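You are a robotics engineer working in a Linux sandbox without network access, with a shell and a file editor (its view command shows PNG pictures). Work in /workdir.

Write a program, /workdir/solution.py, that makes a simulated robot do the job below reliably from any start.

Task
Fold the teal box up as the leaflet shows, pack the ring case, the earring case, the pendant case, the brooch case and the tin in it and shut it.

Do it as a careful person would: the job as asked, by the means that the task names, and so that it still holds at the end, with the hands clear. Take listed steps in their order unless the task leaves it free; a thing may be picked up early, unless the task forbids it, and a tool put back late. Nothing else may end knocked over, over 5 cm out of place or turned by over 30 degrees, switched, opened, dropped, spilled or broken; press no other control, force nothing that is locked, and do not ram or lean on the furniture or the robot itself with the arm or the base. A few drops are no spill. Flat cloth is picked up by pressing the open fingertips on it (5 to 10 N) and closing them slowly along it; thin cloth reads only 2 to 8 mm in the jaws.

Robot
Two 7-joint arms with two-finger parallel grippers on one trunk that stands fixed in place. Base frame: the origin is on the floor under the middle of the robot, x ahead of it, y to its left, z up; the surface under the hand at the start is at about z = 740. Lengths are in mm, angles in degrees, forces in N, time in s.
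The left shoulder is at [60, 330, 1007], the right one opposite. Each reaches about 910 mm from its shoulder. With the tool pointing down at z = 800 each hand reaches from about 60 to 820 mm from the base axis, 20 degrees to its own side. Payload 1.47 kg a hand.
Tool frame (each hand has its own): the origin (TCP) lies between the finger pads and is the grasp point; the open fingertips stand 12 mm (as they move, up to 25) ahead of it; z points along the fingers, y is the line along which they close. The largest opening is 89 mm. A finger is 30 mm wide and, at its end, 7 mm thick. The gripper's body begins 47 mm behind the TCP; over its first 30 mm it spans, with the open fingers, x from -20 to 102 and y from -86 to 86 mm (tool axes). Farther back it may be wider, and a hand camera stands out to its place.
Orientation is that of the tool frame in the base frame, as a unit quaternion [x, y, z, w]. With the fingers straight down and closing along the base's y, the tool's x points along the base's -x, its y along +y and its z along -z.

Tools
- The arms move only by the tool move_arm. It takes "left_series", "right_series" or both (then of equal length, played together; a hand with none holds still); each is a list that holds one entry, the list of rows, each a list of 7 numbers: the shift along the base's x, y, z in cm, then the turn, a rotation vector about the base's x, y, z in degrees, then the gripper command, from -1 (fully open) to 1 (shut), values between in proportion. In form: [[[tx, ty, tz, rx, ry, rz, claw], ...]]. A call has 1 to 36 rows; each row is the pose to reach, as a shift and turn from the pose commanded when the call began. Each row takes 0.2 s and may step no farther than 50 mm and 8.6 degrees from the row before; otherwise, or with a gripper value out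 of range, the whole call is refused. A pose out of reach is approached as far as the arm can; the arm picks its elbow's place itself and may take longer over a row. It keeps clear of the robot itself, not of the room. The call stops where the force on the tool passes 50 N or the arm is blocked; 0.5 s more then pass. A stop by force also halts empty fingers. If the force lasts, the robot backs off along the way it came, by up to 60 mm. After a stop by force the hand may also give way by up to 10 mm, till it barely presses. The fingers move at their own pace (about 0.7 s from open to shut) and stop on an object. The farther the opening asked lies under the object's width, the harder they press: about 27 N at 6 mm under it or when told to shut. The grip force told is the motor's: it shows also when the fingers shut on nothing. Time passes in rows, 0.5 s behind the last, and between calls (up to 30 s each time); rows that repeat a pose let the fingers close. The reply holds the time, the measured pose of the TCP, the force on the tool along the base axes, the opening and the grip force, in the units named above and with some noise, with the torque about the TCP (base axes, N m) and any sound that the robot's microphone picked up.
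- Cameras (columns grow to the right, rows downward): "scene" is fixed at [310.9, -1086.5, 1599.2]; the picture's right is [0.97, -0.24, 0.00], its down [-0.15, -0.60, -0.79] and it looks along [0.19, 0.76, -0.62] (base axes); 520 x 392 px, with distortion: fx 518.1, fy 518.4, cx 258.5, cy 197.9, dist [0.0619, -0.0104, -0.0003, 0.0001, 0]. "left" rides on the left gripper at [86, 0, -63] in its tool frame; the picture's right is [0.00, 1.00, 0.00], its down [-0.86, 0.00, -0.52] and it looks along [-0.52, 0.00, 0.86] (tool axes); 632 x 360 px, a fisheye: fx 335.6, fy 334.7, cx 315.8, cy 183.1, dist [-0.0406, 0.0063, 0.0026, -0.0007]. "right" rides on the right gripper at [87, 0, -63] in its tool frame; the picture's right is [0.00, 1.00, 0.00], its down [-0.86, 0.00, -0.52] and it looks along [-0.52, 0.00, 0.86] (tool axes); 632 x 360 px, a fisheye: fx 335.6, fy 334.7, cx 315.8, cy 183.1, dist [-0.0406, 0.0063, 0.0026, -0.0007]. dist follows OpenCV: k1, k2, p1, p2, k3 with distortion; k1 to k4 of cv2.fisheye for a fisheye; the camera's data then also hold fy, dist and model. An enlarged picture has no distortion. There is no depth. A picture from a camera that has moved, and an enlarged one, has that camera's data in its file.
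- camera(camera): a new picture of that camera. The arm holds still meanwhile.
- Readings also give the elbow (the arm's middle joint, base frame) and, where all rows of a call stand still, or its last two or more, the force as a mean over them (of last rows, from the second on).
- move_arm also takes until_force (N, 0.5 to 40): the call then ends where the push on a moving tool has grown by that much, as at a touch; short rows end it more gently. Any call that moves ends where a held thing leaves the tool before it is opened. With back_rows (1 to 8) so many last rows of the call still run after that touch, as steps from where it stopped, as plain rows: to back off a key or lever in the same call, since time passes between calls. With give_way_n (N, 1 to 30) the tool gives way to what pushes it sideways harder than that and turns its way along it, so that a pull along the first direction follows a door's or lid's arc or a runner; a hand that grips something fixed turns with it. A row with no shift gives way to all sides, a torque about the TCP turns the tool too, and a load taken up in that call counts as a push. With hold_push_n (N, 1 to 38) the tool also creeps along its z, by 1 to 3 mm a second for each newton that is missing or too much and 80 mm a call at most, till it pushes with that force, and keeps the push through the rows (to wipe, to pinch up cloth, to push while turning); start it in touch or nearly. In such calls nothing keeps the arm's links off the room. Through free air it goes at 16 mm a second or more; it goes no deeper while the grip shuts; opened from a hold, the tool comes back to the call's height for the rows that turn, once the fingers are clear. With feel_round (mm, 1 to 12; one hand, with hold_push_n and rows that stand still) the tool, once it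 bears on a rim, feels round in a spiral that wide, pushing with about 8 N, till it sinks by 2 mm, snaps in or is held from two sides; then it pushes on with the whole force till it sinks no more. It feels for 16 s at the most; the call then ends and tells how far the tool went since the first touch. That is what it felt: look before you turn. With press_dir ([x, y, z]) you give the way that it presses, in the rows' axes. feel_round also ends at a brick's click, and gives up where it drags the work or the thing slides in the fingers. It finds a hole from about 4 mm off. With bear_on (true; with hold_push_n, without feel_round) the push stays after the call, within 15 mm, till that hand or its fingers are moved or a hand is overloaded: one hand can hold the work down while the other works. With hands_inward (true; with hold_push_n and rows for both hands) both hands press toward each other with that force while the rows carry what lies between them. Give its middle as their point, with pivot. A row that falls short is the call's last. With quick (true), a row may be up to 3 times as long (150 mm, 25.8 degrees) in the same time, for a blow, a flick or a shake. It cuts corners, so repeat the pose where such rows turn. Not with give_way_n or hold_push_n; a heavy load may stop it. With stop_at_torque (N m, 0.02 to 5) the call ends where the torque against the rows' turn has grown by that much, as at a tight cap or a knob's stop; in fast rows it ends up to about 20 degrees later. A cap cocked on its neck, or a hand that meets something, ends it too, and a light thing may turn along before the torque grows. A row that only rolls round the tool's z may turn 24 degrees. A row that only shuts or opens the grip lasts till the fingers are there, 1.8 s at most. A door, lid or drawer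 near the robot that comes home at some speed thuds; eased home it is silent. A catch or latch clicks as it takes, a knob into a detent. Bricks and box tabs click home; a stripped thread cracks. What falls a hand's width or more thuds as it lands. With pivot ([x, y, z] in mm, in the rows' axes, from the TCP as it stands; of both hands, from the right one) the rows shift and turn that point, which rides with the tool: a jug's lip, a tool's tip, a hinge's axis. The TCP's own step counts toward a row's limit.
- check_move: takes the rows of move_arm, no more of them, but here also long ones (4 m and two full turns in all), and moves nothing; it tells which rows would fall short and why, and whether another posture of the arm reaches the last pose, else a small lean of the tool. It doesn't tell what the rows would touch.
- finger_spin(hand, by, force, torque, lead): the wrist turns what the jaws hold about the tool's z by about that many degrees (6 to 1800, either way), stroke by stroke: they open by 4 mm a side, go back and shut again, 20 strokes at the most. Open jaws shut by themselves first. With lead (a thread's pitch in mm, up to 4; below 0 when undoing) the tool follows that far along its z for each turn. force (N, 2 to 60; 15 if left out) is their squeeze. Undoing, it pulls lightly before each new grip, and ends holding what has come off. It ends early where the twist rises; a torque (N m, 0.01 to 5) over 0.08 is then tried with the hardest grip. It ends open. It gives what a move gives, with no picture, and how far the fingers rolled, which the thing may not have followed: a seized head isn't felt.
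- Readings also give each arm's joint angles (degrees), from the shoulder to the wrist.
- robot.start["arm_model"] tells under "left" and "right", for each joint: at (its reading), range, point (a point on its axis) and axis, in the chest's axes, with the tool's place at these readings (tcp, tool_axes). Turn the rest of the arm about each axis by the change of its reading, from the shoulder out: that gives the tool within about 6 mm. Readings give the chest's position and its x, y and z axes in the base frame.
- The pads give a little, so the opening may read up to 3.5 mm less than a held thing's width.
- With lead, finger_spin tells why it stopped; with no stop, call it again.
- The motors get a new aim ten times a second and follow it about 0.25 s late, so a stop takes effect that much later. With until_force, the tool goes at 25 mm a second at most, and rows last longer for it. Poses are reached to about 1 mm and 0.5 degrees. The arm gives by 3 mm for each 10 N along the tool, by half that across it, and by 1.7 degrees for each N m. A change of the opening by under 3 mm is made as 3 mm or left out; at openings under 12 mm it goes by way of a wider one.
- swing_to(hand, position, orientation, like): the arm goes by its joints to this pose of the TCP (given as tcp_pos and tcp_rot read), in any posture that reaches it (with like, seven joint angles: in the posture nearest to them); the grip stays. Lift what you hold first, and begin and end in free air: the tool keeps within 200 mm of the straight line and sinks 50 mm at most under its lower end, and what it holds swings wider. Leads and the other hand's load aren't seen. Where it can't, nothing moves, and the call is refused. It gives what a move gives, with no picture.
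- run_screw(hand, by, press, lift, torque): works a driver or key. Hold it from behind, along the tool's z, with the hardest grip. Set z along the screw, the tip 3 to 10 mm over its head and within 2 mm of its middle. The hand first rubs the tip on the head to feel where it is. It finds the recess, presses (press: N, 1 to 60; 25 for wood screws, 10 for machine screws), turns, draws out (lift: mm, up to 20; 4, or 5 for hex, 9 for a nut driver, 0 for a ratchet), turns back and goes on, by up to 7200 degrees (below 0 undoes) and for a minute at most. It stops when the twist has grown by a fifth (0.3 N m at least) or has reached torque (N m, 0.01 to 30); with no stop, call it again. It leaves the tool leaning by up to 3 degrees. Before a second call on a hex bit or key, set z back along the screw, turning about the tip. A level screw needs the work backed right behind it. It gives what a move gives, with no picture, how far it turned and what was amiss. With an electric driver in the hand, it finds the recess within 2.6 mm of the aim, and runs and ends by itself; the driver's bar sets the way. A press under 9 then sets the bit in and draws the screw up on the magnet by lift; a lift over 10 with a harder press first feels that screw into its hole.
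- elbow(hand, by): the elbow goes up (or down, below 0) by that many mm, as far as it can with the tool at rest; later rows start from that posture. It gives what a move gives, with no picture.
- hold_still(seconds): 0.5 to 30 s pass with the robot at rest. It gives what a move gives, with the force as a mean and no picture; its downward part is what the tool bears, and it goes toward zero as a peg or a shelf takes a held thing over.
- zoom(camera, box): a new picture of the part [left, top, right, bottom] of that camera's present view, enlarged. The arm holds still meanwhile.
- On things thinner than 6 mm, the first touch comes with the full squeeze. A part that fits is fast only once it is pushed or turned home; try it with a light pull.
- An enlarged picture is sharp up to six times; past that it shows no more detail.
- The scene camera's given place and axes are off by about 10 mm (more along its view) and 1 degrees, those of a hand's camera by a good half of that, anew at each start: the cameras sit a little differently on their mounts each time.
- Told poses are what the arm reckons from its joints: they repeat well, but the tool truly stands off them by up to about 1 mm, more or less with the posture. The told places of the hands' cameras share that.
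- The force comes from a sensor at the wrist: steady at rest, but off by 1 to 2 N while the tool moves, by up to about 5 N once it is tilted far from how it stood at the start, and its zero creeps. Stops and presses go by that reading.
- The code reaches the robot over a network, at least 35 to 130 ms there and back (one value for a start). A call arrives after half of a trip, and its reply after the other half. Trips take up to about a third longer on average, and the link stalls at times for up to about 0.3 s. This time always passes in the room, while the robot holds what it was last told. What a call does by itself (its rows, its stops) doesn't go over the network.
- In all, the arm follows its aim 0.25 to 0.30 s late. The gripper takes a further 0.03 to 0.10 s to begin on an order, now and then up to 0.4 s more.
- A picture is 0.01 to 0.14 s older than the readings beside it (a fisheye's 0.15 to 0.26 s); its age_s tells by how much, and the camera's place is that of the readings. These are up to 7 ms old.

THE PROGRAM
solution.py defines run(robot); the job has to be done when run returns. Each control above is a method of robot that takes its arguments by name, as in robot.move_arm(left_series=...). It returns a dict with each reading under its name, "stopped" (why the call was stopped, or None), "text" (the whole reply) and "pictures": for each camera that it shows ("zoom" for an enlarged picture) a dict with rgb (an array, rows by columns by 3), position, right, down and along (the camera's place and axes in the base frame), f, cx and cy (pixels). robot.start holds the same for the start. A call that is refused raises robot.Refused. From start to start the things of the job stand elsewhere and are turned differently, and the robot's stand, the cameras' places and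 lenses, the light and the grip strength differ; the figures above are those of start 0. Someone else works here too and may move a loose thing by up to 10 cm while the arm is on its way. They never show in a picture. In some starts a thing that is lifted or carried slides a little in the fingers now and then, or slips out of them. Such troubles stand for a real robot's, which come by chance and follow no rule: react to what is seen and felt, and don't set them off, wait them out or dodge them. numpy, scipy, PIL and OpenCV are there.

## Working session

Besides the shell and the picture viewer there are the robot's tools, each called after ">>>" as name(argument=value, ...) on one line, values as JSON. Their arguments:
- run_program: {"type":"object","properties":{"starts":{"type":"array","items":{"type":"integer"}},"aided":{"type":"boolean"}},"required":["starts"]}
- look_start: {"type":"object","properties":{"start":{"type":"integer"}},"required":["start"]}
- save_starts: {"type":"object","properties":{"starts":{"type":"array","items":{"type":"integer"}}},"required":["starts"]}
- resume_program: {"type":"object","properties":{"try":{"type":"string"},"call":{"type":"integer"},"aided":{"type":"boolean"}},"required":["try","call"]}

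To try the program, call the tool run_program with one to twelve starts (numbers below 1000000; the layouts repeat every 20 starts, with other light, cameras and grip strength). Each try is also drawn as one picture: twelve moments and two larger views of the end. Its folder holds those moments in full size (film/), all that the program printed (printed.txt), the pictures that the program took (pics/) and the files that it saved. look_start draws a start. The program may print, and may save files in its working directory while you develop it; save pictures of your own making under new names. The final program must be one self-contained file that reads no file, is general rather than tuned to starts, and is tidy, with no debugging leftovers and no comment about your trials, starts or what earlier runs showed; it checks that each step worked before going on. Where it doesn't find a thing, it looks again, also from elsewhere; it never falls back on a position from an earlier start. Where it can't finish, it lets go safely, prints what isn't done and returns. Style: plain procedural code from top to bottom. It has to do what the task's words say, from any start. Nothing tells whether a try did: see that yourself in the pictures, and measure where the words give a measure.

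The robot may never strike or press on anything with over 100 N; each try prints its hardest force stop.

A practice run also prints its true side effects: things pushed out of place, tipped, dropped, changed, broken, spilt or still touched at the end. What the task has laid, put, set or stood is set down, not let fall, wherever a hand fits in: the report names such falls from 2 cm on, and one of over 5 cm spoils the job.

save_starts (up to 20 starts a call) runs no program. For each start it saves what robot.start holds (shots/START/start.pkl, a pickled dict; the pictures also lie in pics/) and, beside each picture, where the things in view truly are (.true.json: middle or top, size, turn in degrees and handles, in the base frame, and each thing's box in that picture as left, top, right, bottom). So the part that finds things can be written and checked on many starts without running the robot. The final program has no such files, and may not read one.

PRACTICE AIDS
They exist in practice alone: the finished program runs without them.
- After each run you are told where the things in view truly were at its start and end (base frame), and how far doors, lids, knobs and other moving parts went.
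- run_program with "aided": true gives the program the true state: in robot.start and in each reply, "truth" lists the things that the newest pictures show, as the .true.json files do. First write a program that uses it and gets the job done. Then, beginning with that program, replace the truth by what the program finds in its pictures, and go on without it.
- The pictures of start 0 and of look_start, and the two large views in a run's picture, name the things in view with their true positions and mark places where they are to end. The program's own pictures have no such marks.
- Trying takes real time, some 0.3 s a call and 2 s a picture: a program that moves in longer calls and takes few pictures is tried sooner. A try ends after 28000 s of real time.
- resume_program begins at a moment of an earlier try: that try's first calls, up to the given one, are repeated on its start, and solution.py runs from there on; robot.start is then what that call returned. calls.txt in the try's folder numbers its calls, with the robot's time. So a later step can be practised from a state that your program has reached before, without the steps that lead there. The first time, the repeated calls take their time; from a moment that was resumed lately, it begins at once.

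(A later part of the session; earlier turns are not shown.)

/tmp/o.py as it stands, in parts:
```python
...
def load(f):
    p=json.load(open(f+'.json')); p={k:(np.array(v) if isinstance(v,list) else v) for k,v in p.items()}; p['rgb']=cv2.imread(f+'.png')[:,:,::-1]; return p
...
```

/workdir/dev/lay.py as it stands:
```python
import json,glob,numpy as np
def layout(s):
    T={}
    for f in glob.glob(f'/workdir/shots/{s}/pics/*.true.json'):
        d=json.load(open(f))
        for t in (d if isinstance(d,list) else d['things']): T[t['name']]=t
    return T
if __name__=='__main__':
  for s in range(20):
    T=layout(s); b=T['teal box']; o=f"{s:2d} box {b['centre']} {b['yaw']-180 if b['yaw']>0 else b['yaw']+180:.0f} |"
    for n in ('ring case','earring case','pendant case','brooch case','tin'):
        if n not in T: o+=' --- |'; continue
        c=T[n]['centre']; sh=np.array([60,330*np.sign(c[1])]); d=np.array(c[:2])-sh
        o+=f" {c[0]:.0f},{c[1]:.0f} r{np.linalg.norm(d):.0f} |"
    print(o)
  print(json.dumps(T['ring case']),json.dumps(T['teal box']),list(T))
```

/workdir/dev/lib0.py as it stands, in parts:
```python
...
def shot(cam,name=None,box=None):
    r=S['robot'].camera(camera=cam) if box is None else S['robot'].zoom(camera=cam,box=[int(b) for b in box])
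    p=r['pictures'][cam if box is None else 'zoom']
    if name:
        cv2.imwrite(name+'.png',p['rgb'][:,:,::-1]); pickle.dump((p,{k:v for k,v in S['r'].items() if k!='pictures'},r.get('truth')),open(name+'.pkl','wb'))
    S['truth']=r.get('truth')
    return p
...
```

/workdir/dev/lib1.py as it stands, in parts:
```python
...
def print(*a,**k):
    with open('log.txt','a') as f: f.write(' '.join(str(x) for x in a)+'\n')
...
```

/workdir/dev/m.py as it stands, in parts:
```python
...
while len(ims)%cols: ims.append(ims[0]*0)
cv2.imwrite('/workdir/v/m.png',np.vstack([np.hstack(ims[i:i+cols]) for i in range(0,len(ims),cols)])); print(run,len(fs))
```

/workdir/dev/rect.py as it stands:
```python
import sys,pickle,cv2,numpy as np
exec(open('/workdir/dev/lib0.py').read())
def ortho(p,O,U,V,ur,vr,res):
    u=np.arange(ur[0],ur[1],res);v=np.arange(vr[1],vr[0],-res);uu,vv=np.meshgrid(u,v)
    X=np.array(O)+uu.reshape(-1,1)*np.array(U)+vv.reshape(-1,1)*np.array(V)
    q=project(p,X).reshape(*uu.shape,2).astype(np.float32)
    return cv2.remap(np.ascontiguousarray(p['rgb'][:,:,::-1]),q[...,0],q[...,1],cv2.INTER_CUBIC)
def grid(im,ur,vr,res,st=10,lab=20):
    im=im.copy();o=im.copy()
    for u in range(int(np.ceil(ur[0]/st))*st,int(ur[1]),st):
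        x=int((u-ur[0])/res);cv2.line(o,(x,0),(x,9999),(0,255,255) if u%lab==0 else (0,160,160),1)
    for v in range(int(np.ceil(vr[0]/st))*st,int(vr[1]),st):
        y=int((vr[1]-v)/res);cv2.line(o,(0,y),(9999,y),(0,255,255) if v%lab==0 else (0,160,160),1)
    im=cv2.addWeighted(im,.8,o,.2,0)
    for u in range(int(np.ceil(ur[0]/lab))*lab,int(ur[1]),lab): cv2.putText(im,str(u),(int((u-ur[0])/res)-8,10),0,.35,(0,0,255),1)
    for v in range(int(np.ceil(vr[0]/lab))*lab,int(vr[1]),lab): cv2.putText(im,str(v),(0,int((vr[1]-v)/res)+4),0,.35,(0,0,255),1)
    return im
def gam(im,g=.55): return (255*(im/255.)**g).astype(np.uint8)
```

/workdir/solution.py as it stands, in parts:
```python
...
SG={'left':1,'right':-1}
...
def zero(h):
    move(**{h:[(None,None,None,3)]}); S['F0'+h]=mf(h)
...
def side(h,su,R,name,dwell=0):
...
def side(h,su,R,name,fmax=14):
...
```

View /workdir/v/all_scene.png

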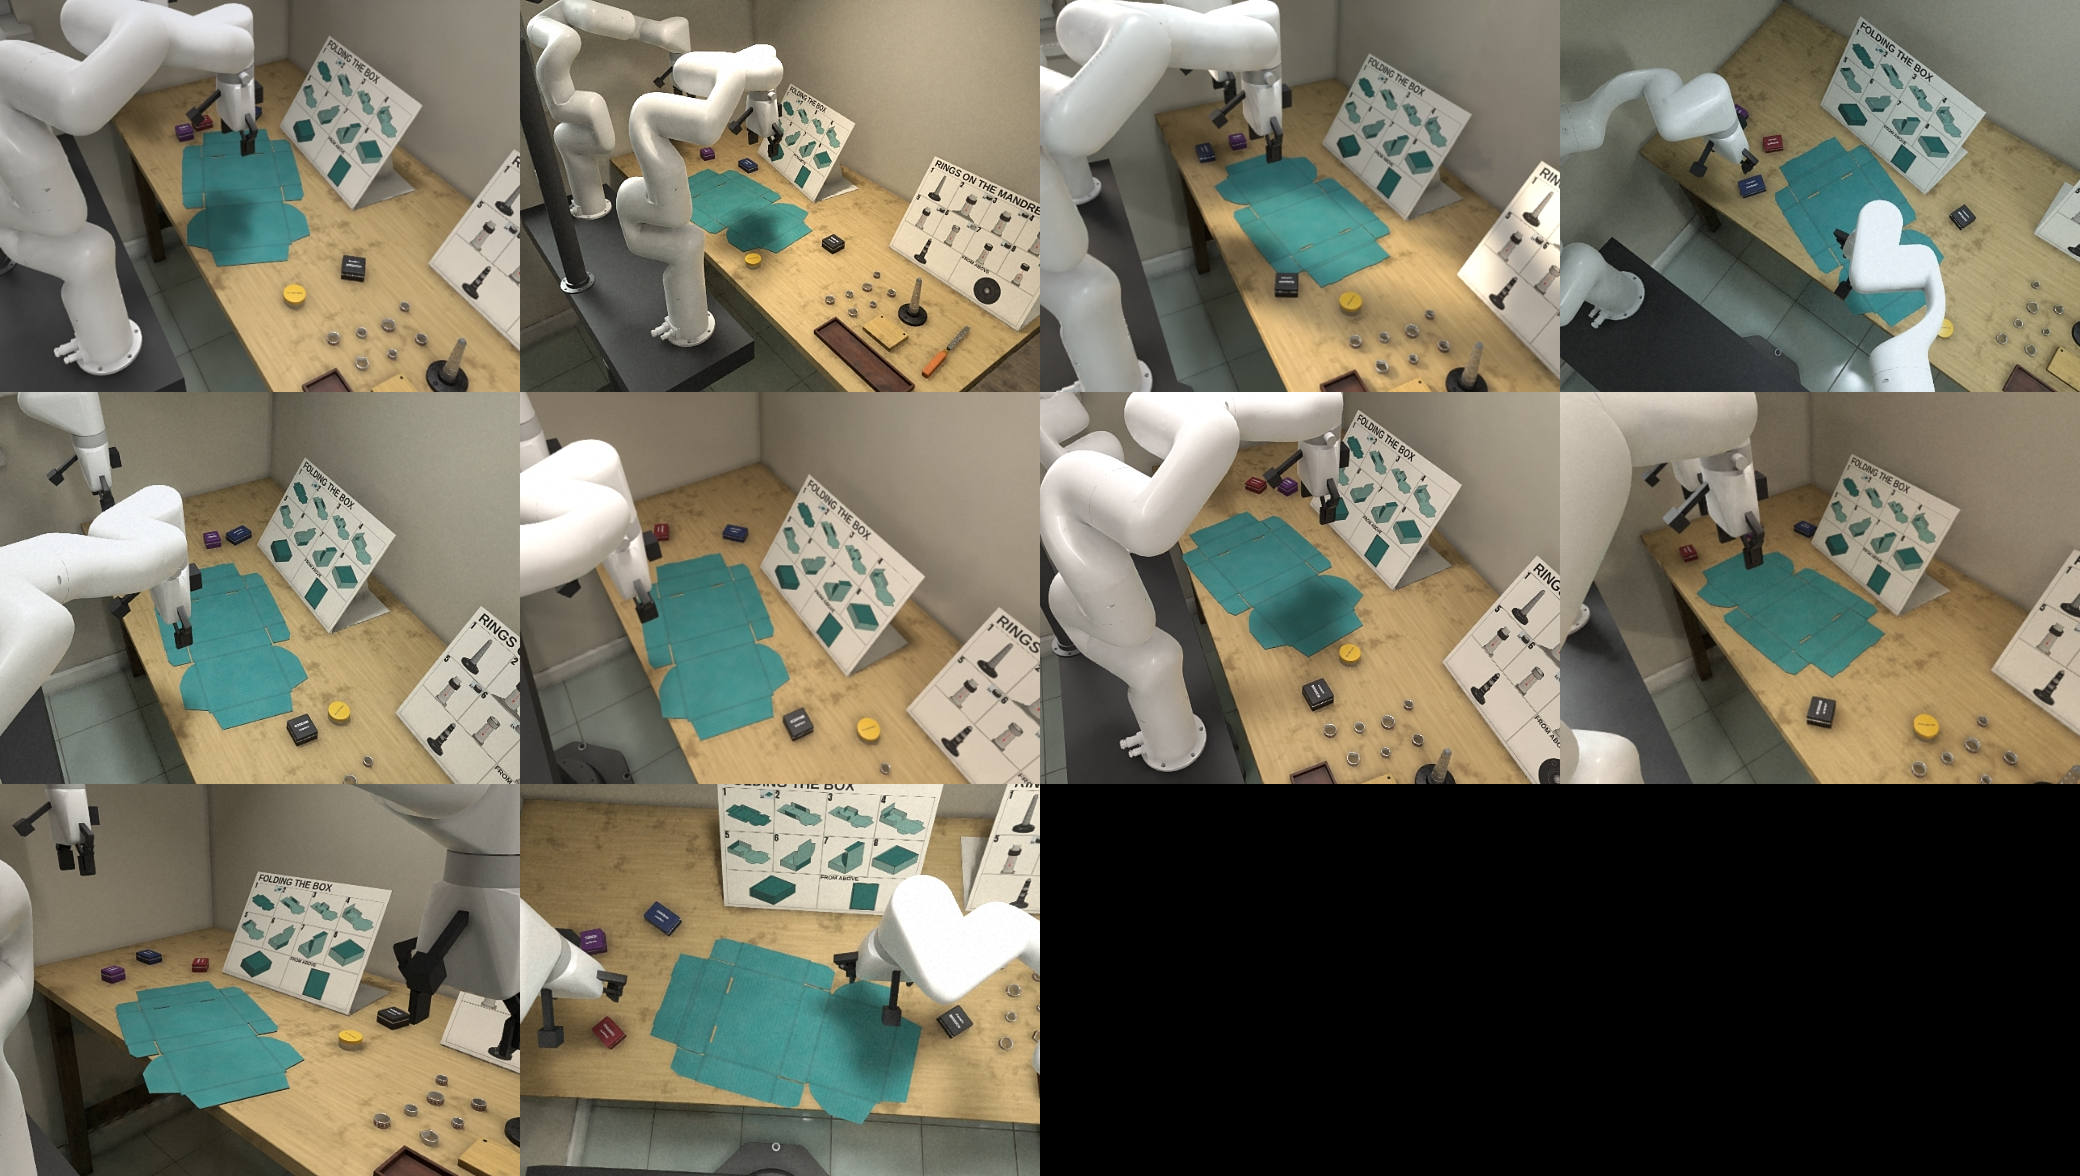

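```bash
cd /workdir && cat > dev/top.py <<'EOF'
import sys,pickle; sys.path.insert(0,'/workdir/dev')
from lay import *
exec(open('/workdir/dev/rect.py').read())
ims=[]
for s in range(20):
    T=layout(s); st=pickle.load(open(f'/workdir/shots/{s}/start.pkl','rb'))
    res=3; ur=(-620,620); vr=(100,1000)
    im=ortho(st['pictures']['scene'],[0,0,740],[0,-1,0],[1,0,0],ur,vr,res)
    px=lambda p:(int((-p[1]-ur[0])/res),int((vr[1]-p[0])/res))
    for n,t in T.items():
        if 'size' in t and 'inside' not in n and 'yaw' in t and (n=='teal box' or not n.startswith('teal')):
            a=np.radians(t['yaw']); U=np.array([np.cos(a),np.sin(a)]); V=np.array([-U[1],U[0]])
            cv2.polylines(im,[np.array([px(np.array(t['centre'][:2])+i*U*t['size'][0]/2+j*V*t['size'][1]/2) for i,j in((1,1),(1,-1),(-1,-1),(-1,1))])],True,(0,0,255),1)
    if 'leaflet' in T: print(s,T['leaflet'],T['teal box']['centre'])
    cv2.putText(im,str(s),(5,20),0,.7,(0,0,255),2); ims.append(im)
cv2.imwrite('/workdir/v/m.png',np.vstack([np.hstack(ims[i:i+4]) for i in range(0,20,4)]))
print(st['pictures']['left'].keys(),st.keys())
EOF
python3 dev/top.py
```

```text
1 {'name': 'leaflet', 'centre': [767.0, 0.0, 873.0], 'size': [420.0, 193.0, 265.0], 'yaw': -105.0, 'tilt': 0, 'foot_top_z': [740.0, 1005.0], 'box': [-42, 277, 188, 489]} [453.0, 142.0, 741.0]
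4 {'name': 'leaflet', 'centre': [756.0, -72.0, 873.0], 'size': [420.0, 193.0, 265.0], 'yaw': -86.0, 'tilt': 0, 'foot_top_z': [740.0, 1005.0], 'box': [61, 235, 316, 442]} [460.0, -3.0, 741.0]
dict_keys(['position', 'right', 'down', 'along', 'f', 'cx', 'cy', 'fy', 'dist', 'model', 'age_s', 'rgb']) dict_keys(['stopped', 'text', 'time', 'left_tcp_pos', 'left_tcp_rot', 'left_contact_force', 'left_moment', 'left_finger_gap', 'left_grasp_force', 'left_joint angles', 'left_elbow', 'right_tcp_pos', 'right_tcp_rot', 'right_contact_force', 'right_moment', 'right_finger_gap', 'right_grasp_force', 'right_joint angles', 'right_elbow', 'chest position', 'chest axes', 'pictures', 'arm_model'])
```

View /workdir/v/m.png

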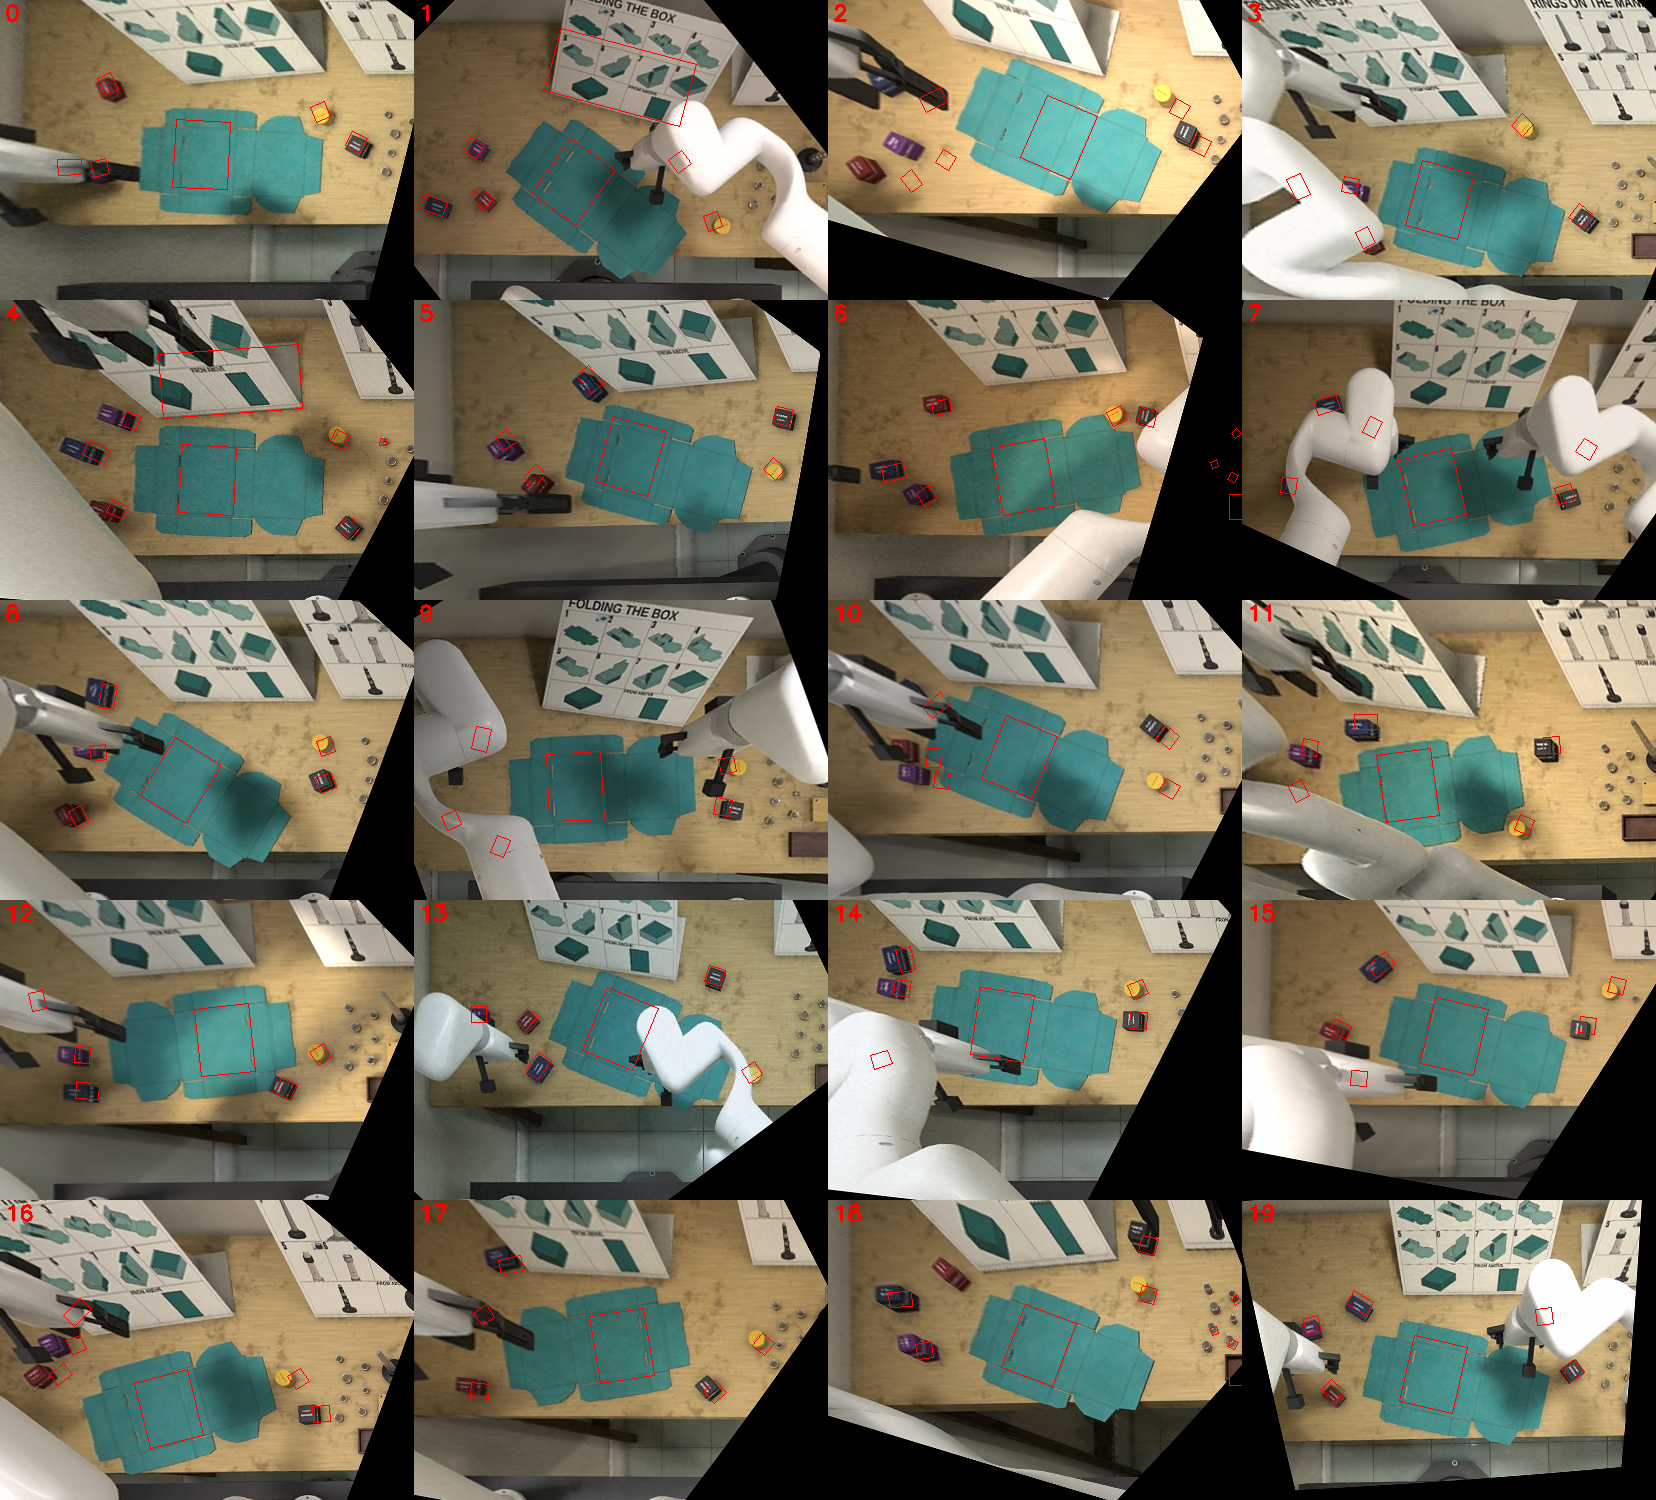

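```bash
cd /workdir && python3 - <<'EOF'
import sys,pickle; sys.path.insert(0,'dev')
from lay import *
T=layout(0)
for n,t in T.items():
    if n.startswith('teal'): print({k:v for k,v in t.items() if k not in('box',)})
st=pickle.load(open('shots/0/start.pkl','rb')); print(st['text'][:1500])
EOF
```

```text
{'name': 'teal box', 'centre': [536.0, 15.0, 741.0], 'size': [203.0, 163.0, 3.0], 'yaw': 177.0, 'tilt': 0, 'foot_top_z': [740.0, 743.0]}
{'name': 'teal box inside', 'top': [536.0, 14.0, 743.0], 'size': [176.0, 126.0], 'yaw': 177.0}
{'name': 'teal box inner wall', 'centre': [544.0, 190.0, 741.0], 'handles': [[544.0, 211.0, 741.0]], 'moves': 'turns', 'axis': [1.0, -0.04, 0.0], 'pivot': [542.0, 162.0, 741.0], 'now': -0.0, 'shut_open': [90.0, 0.0]}
{'name': 'teal box wall top', 'centre': [542.0, 158.0, 741.0], 'moves': 'turns', 'axis': [1.0, -0.04, 0.0], 'pivot': [542.0, 155.0, 741.0], 'now': -0.0, 'shut_open': [90.0, 0.0]}
{'name': 'teal box right front ear', 'centre': [410.0, 129.0, 741.0], 'handles': [[415.0, 151.0, 741.0]], 'moves': 'turns', 'axis': [1.0, -0.04, 0.0], 'pivot': [408.0, 99.0, 741.0], 'now': -0.0, 'shut_open': [90.0, 0.0]}
{'name': 'teal box front wall', 'centre': [541.0, 126.0, 741.0], 'moves': 'turns', 'axis': [1.0, -0.04, 0.0], 'pivot': [539.0, 97.0, 741.0], 'now': -0.0, 'shut_open': [90.0, 0.0]}
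{'name': 'teal box right lid wing', 'centre': [407.0, -199.0, 741.0], 'handles': [[387.0, -212.0, 741.0]], 'moves': 'turns', 'axis': [0.04, 1.0, 0.0], 'pivot': [430.0, -196.0, 741.0], 'now': 0.0, 'shut_open': [90.0, 0.0]}
{'name': 'teal box right back ear', 'centre': [401.0, -86.0, 741.0], 'handles': [[404.0, -109.0, 741.0]], 'moves': 'turns', 'axis': [-1.0, 0.04, 0.0], 'pivot': [401.0, -57.0, 741.0], 'now': 0.0, 'shut_open': [90.0, 0.0]}
{'name': 'teal box lid', 'centre': [526.0, -201.0, 741.0], 'moves': 'turns', 'axis': [-1.0, 0.04, 0.0], 'pivot': [530.0, -124.0, 741.0], 'now': 0.0, 'shut_open': [90.0, 0.0]}
{'name': 'teal box back wall', 'centre': [531.0, -95.0, 741.0], 'moves': 'turns', 'axis': [-1.0, 0.04, 0.0], 'pivot': [532.0, -66.0, 741.0], 'now': -0.0, 'shut_open': [90.0, 0.0]}
{'name': 'teal box left front ear', 'centre': [671.0, 117.0, 741.0], 'handles': [[661.0, 140.0, 741.0]], 'moves': 'turns', 'axis': [1.0, -0.04, 0.0], 'pivot': [670.0, 88.0, 741.0], 'now': -0.0, 'shut_open': [90.0, 0.0]}
time: 0.0
left_tcp_pos: [474.9, 245.6, 988.5]
left_tcp_rot: [-0.001, 1.0, 0.0, 0.001]
left_contact_force: [0.0, 0.0, 0.0]
left_moment: [0.0, 0.0, 0.0]
left_finger_gap: 88.9
left_grasp_force: 0.1
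left_joint angles: [89.3, -29.8, -66.6, 122.3, -28.6, 72.7, -144.8]
left_elbow: [106.9, 457.9, 1271.8]
right_tcp_pos: [433.4, -160.5, 1039.7]
right_tcp_rot: [0.0, 1.0, -0.001, -0.001]
right_contact_force: [0.0, 0.0, 0.0]
right_moment: [0.0, 0.0, 0.0]
right_finger_gap: 88.9
right_grasp_force: 0.1
right_joint angles: [83.0, -22.1, -49.7, 118.3, -17.2, 77.2, -140.6]
right_elbow: [89.9, -413.1, 1291.0]
chest position: [0.2, -0.1, 1007.0]
chest axes: [[1.0, -0.0002, 0.0], [0.0002, 1.0, 0.0], [0.0, 0.0, 1.0]]
```

View /workdir/v/blank.png

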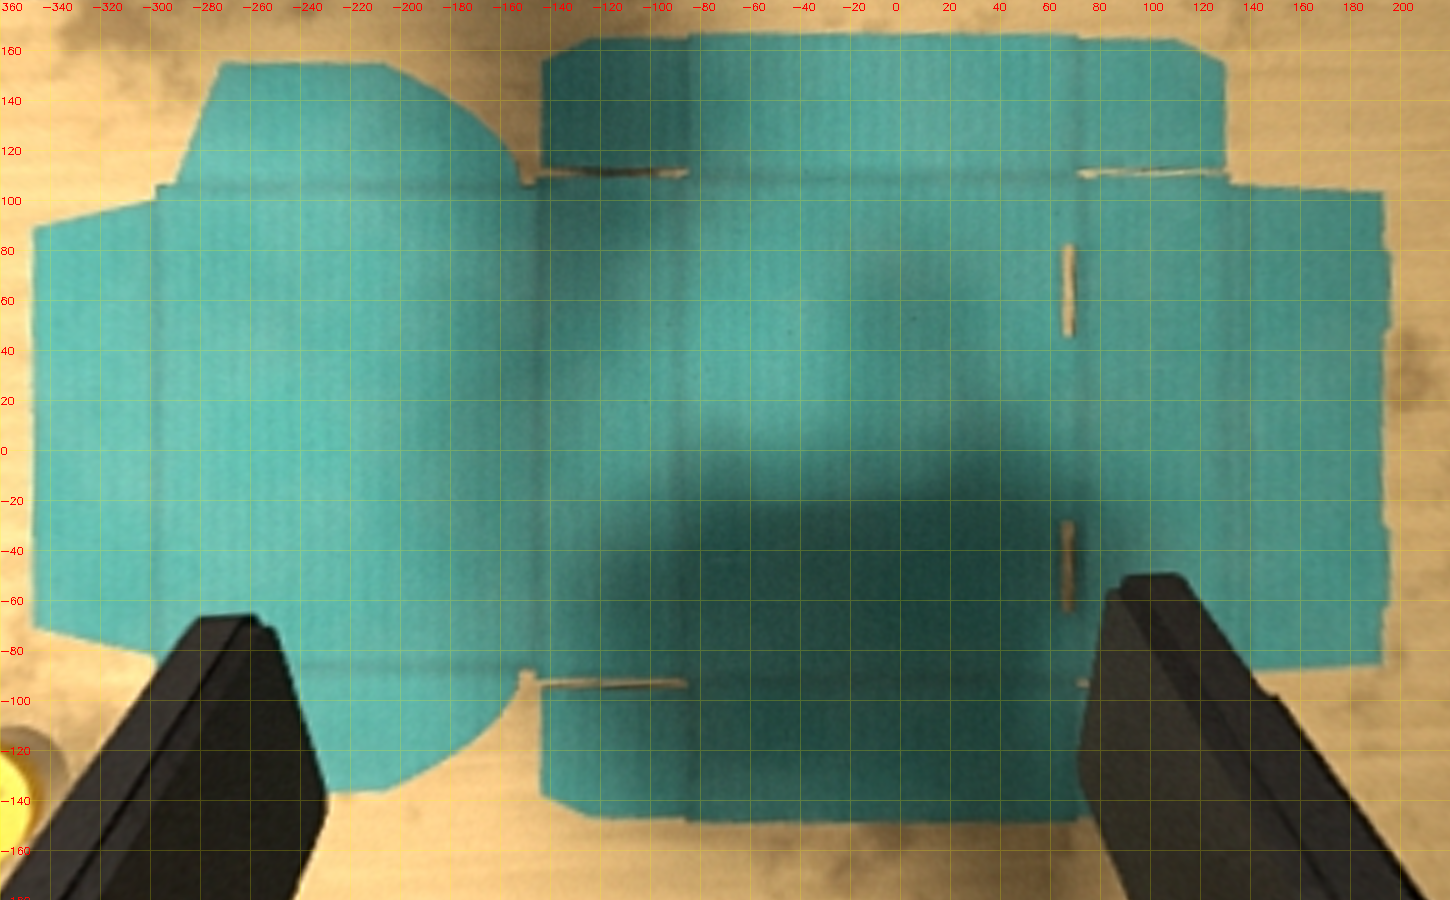

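```bash
mkdir -p /workdir/src && cd /workdir
cat > src/a_core.py <<'EOF'
"""Fold the teal mailer box, pack the four cases and the tin in it, and shut it.

Box frame: the origin lies on the table under the middle of the box's floor, u points
away from the robot, v toward the front wall, z up. The "front" hand is the one on the
front wall's side, the "back" hand the one on the lid's side.
Lengths are in mm, angles in degrees, forces in N.
"""
import cv2
import numpy as np
from scipy.spatial.transform import Rotation

SIDE = {"left": 1, "right": -1}
UP = np.array([0.0, 0.0, 1.0])
FULL_GAP = 88.9
REACH = (250.0, 685.0)      # span of wrist distances from the shoulder that work well

S = {}                      # what the program knows: aims, readings, the box's pose


class Failed(Exception):
    """A step could not be done."""


# ---------------------------------------------------------------- geometry

def vec(*values):
    return np.array(values, float)


def unit(v):
    return np.asarray(v, float) / np.linalg.norm(v)


def cs(angle):
    return np.cos(np.radians(angle)), np.sin(np.radians(angle))


def heading(angle):
    return vec(*cs(angle), 0)


def bearing(v):
    return np.degrees(np.arctan2(v[1], v[0]))


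def wrap(angle):
    return (angle + 180) % 360 - 180


def turn(rotvec):
    return Rotation.from_rotvec(rotvec, degrees=True).as_matrix()


def frame(z, x):
    """Tool axes with the fingers along z and the camera on the side of x."""
    z = unit(z)
    x = unit(np.asarray(x, float) - z * np.dot(x, z))
    return np.column_stack([x, np.cross(z, x), z])


def shoulder(hand):
    return vec(60, 330 * SIDE[hand], 1007)


def stretch(hand, point, fingers):
    """Distance from the shoulder to the wrist with the fingertips at that point."""
    return np.linalg.norm(point - 272 * fingers - shoulder(hand), axis=-1)


def finger_length(gap):
    """How far the fingertips stand ahead of the TCP at this opening."""
    return np.sqrt(55 ** 2 - (gap / 2 - 8.6) ** 2) - 30


# ---------------------------------------------------------------- moving

def command(name, **arguments):
    S["reply"] = getattr(S["robot"], name)(**arguments)
    return S["reply"]


def measured(hand):
    reply = S["reply"]
    return vec(*reply[hand + "_tcp_pos"]), Rotation.from_quat(reply[hand + "_tcp_rot"]).as_matrix()


def opening(hand):
    return S["reply"][hand + "_finger_gap"]


def raw_force(hand):
    reply = S["reply"]
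    return vec(*reply.get(hand + "_mean force", reply[hand + "_contact_force"]))


def rows_along(paths, step):
    """Cut paths of (position, axes, gap) waypoints into rows, equally many for each hand."""
    rows = {hand: [] for hand in paths}
    last = {hand: S["aim"][hand] for hand in paths}
    for waypoints in zip(*paths.values()):
        count, legs = 1, {}
        for hand, waypoint in zip(paths, waypoints):
            p0, R0, gap0 = last[hand]
            p, R, gap = last[hand] = tuple(a if b is None else b for a, b in zip(last[hand], waypoint))
            spin = Rotation.from_matrix(R @ R0.T).as_rotvec(degrees=True)
            legs[hand] = p0, R0, gap0, p - p0, spin, gap - gap0
            count = max(count, np.linalg.norm(p - p0) / step, np.linalg.norm(spin) / 7, abs(gap - gap0) / 20)
        count = int(np.ceil(count - 1e-6))
        for hand, (p0, R0, gap0, shift, spin, widen) in legs.items():
            for k in np.arange(1, count + 1) / count:
                rows[hand].append((p0 + k * shift, turn(k * spin) @ R0, gap0 + k * widen))
    return {hand: series + series[-1:] * 2 for hand, series in rows.items()}


def move_hands(paths, step=15, **options):
    """Follow the paths and come to rest. Returns True if the move ran to its end."""
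    rows = rows_along(paths, step)
    count = len(next(iter(rows.values())))
    for first in range(0, count, 36):
        series = {}
        for hand in paths:
            p0, R0, _ = S["aim"][hand]
            series[hand + "_series"] = [[
                [*((p - p0) / 10).tolist(), *Rotation.from_matrix(R @ R0.T).as_rotvec(degrees=True).tolist(),
                 float(np.clip(1 - 2 * gap / FULL_GAP, -1, 1))] for p, R, gap in rows[hand][first:first + 36]]]
        reply = command("move_arm", **series, **options)
        short = "out of reach" in reply["text"]
        for hand in paths:
            p, R, gap = rows[hand][first:first + 36][-1]
            S["aim"][hand] = (*measured(hand), gap) if reply["stopped"] or short else (p, R, gap)
        if short:
            raise Failed("a pose was out of reach")
        if reply["stopped"]:
            if "passed its limit" in reply["stopped"] or "blocked" in reply["stopped"]:
                raise Failed("the arm ran into something")
            return False
    return True


def move(hand, *waypoints, **options):
    return move_hands({hand: waypoints}, **options)


def shift(hand, by, **options):
    return move(hand, (S["aim"][hand][0] + by, None, None), **options)


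def set_gap(hand, gap):
    move(hand, (None, None, gap), *[(None, None, None)] * 2)


def tare(hand):
    """With the hand at rest in free air: take its pose as the aim and its force as zero."""
    if np.linalg.norm(measured(hand)[0] - S["aim"][hand][0]) > 1.5:
        S["aim"][hand] = (*measured(hand), S["aim"][hand][2])
    S["zero"][hand] = raw_force(hand)


def swing(hand, position, axes):
    """Go there by the joints, with the elbow up and the wrist's roll inside its range."""
    out = position - 200 * axes[:, 2] - shoulder(hand)
    extra = np.hypot(*out[:2]) - 450
    roll = np.clip(wrap(bearing(axes[:, 0]) - bearing(out)), -170, 170)
    like = [-SIDE[hand] * bearing(out), 0.2 * extra, 0, 115 - 0.22 * extra, 0, 65, SIDE[hand] * roll]
    reply = command("swing_to", hand=hand, position=position.tolist(),
                    orientation=Rotation.from_matrix(axes).as_quat().tolist(), like=[float(q) for q in like])
    if reply["stopped"]:
        S["aim"][hand] = (*measured(hand), S["aim"][hand][2])
        raise Failed("the arm ran into something")
    S["aim"][hand] = (position, axes, S["aim"][hand][2])

EOF
cat > dev/hook.py <<'EOF'

# ======== dev harness
import pickle as _pk, builtins as _bi
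np.set_printoptions(suppress=True,linewidth=200,precision=1)
def log(*a):
    with open('log.txt','a') as f: f.write(' '.join(str(x) for x in a)+'\n')
_command=command; _N=[0]
def command(name,**kw):
    aim=dict(S['aim']); r=_command(name,**kw); _N[0]+=1
    rec=dict(n=_N[0],name=name,kw=kw,aim=aim,reply=r,state={k:v for k,v in S.items() if k in('box','angles','mount','table','hands')})
    if name not in('camera','zoom'): rec['reply']={k:v for k,v in r.items() if k!='pictures'}
    with open('rec.pkl','ab') as f: _pk.dump(rec,f)
    if r.get('stopped') or 'heard' in r['text']: log('   call',_N[0],'t',r['time'],(r.get('stopped') or '')[:60],[l for l in r['text'].split('\n') if 'heard' in l])
    return r
EOF
cat > dev/s1.py <<'EOF'
def run(robot):
    S.update(robot=robot,reply=robot.start,zero={}); S['aim']={h:(*measured(h),opening(h)) for h in SIDE}
    move_hands({h:[(vec(*measured(h)[0][:2],1090),None,0)] for h in SIDE},step=40)
    for h,s in SIDE.items(): swing(h,vec(400,s*330,1100),frame(-UP,(0,-s,0))); log(h,S['reply'][h+'_joint angles'])
    for h,s in SIDE.items():
        command('camera',camera=h)
        for p,x in (((330,s*130),(-1,-s*.3,0)),((540,s*130),(1,0,0)),((480,s*260),(0,s,0))):
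            swing(h,vec(*p,1080),frame(-UP,x)); move(h,(None,None,None)); log(h,S['reply'][h+'_joint angles'],measured(h)[0]-S['aim'][h][0])
            command('camera',camera=h)
    command('camera',camera='scene')
EOF
cat src/a_core.py dev/hook.py dev/s1.py > solution.py
```

```text
(no output)
```

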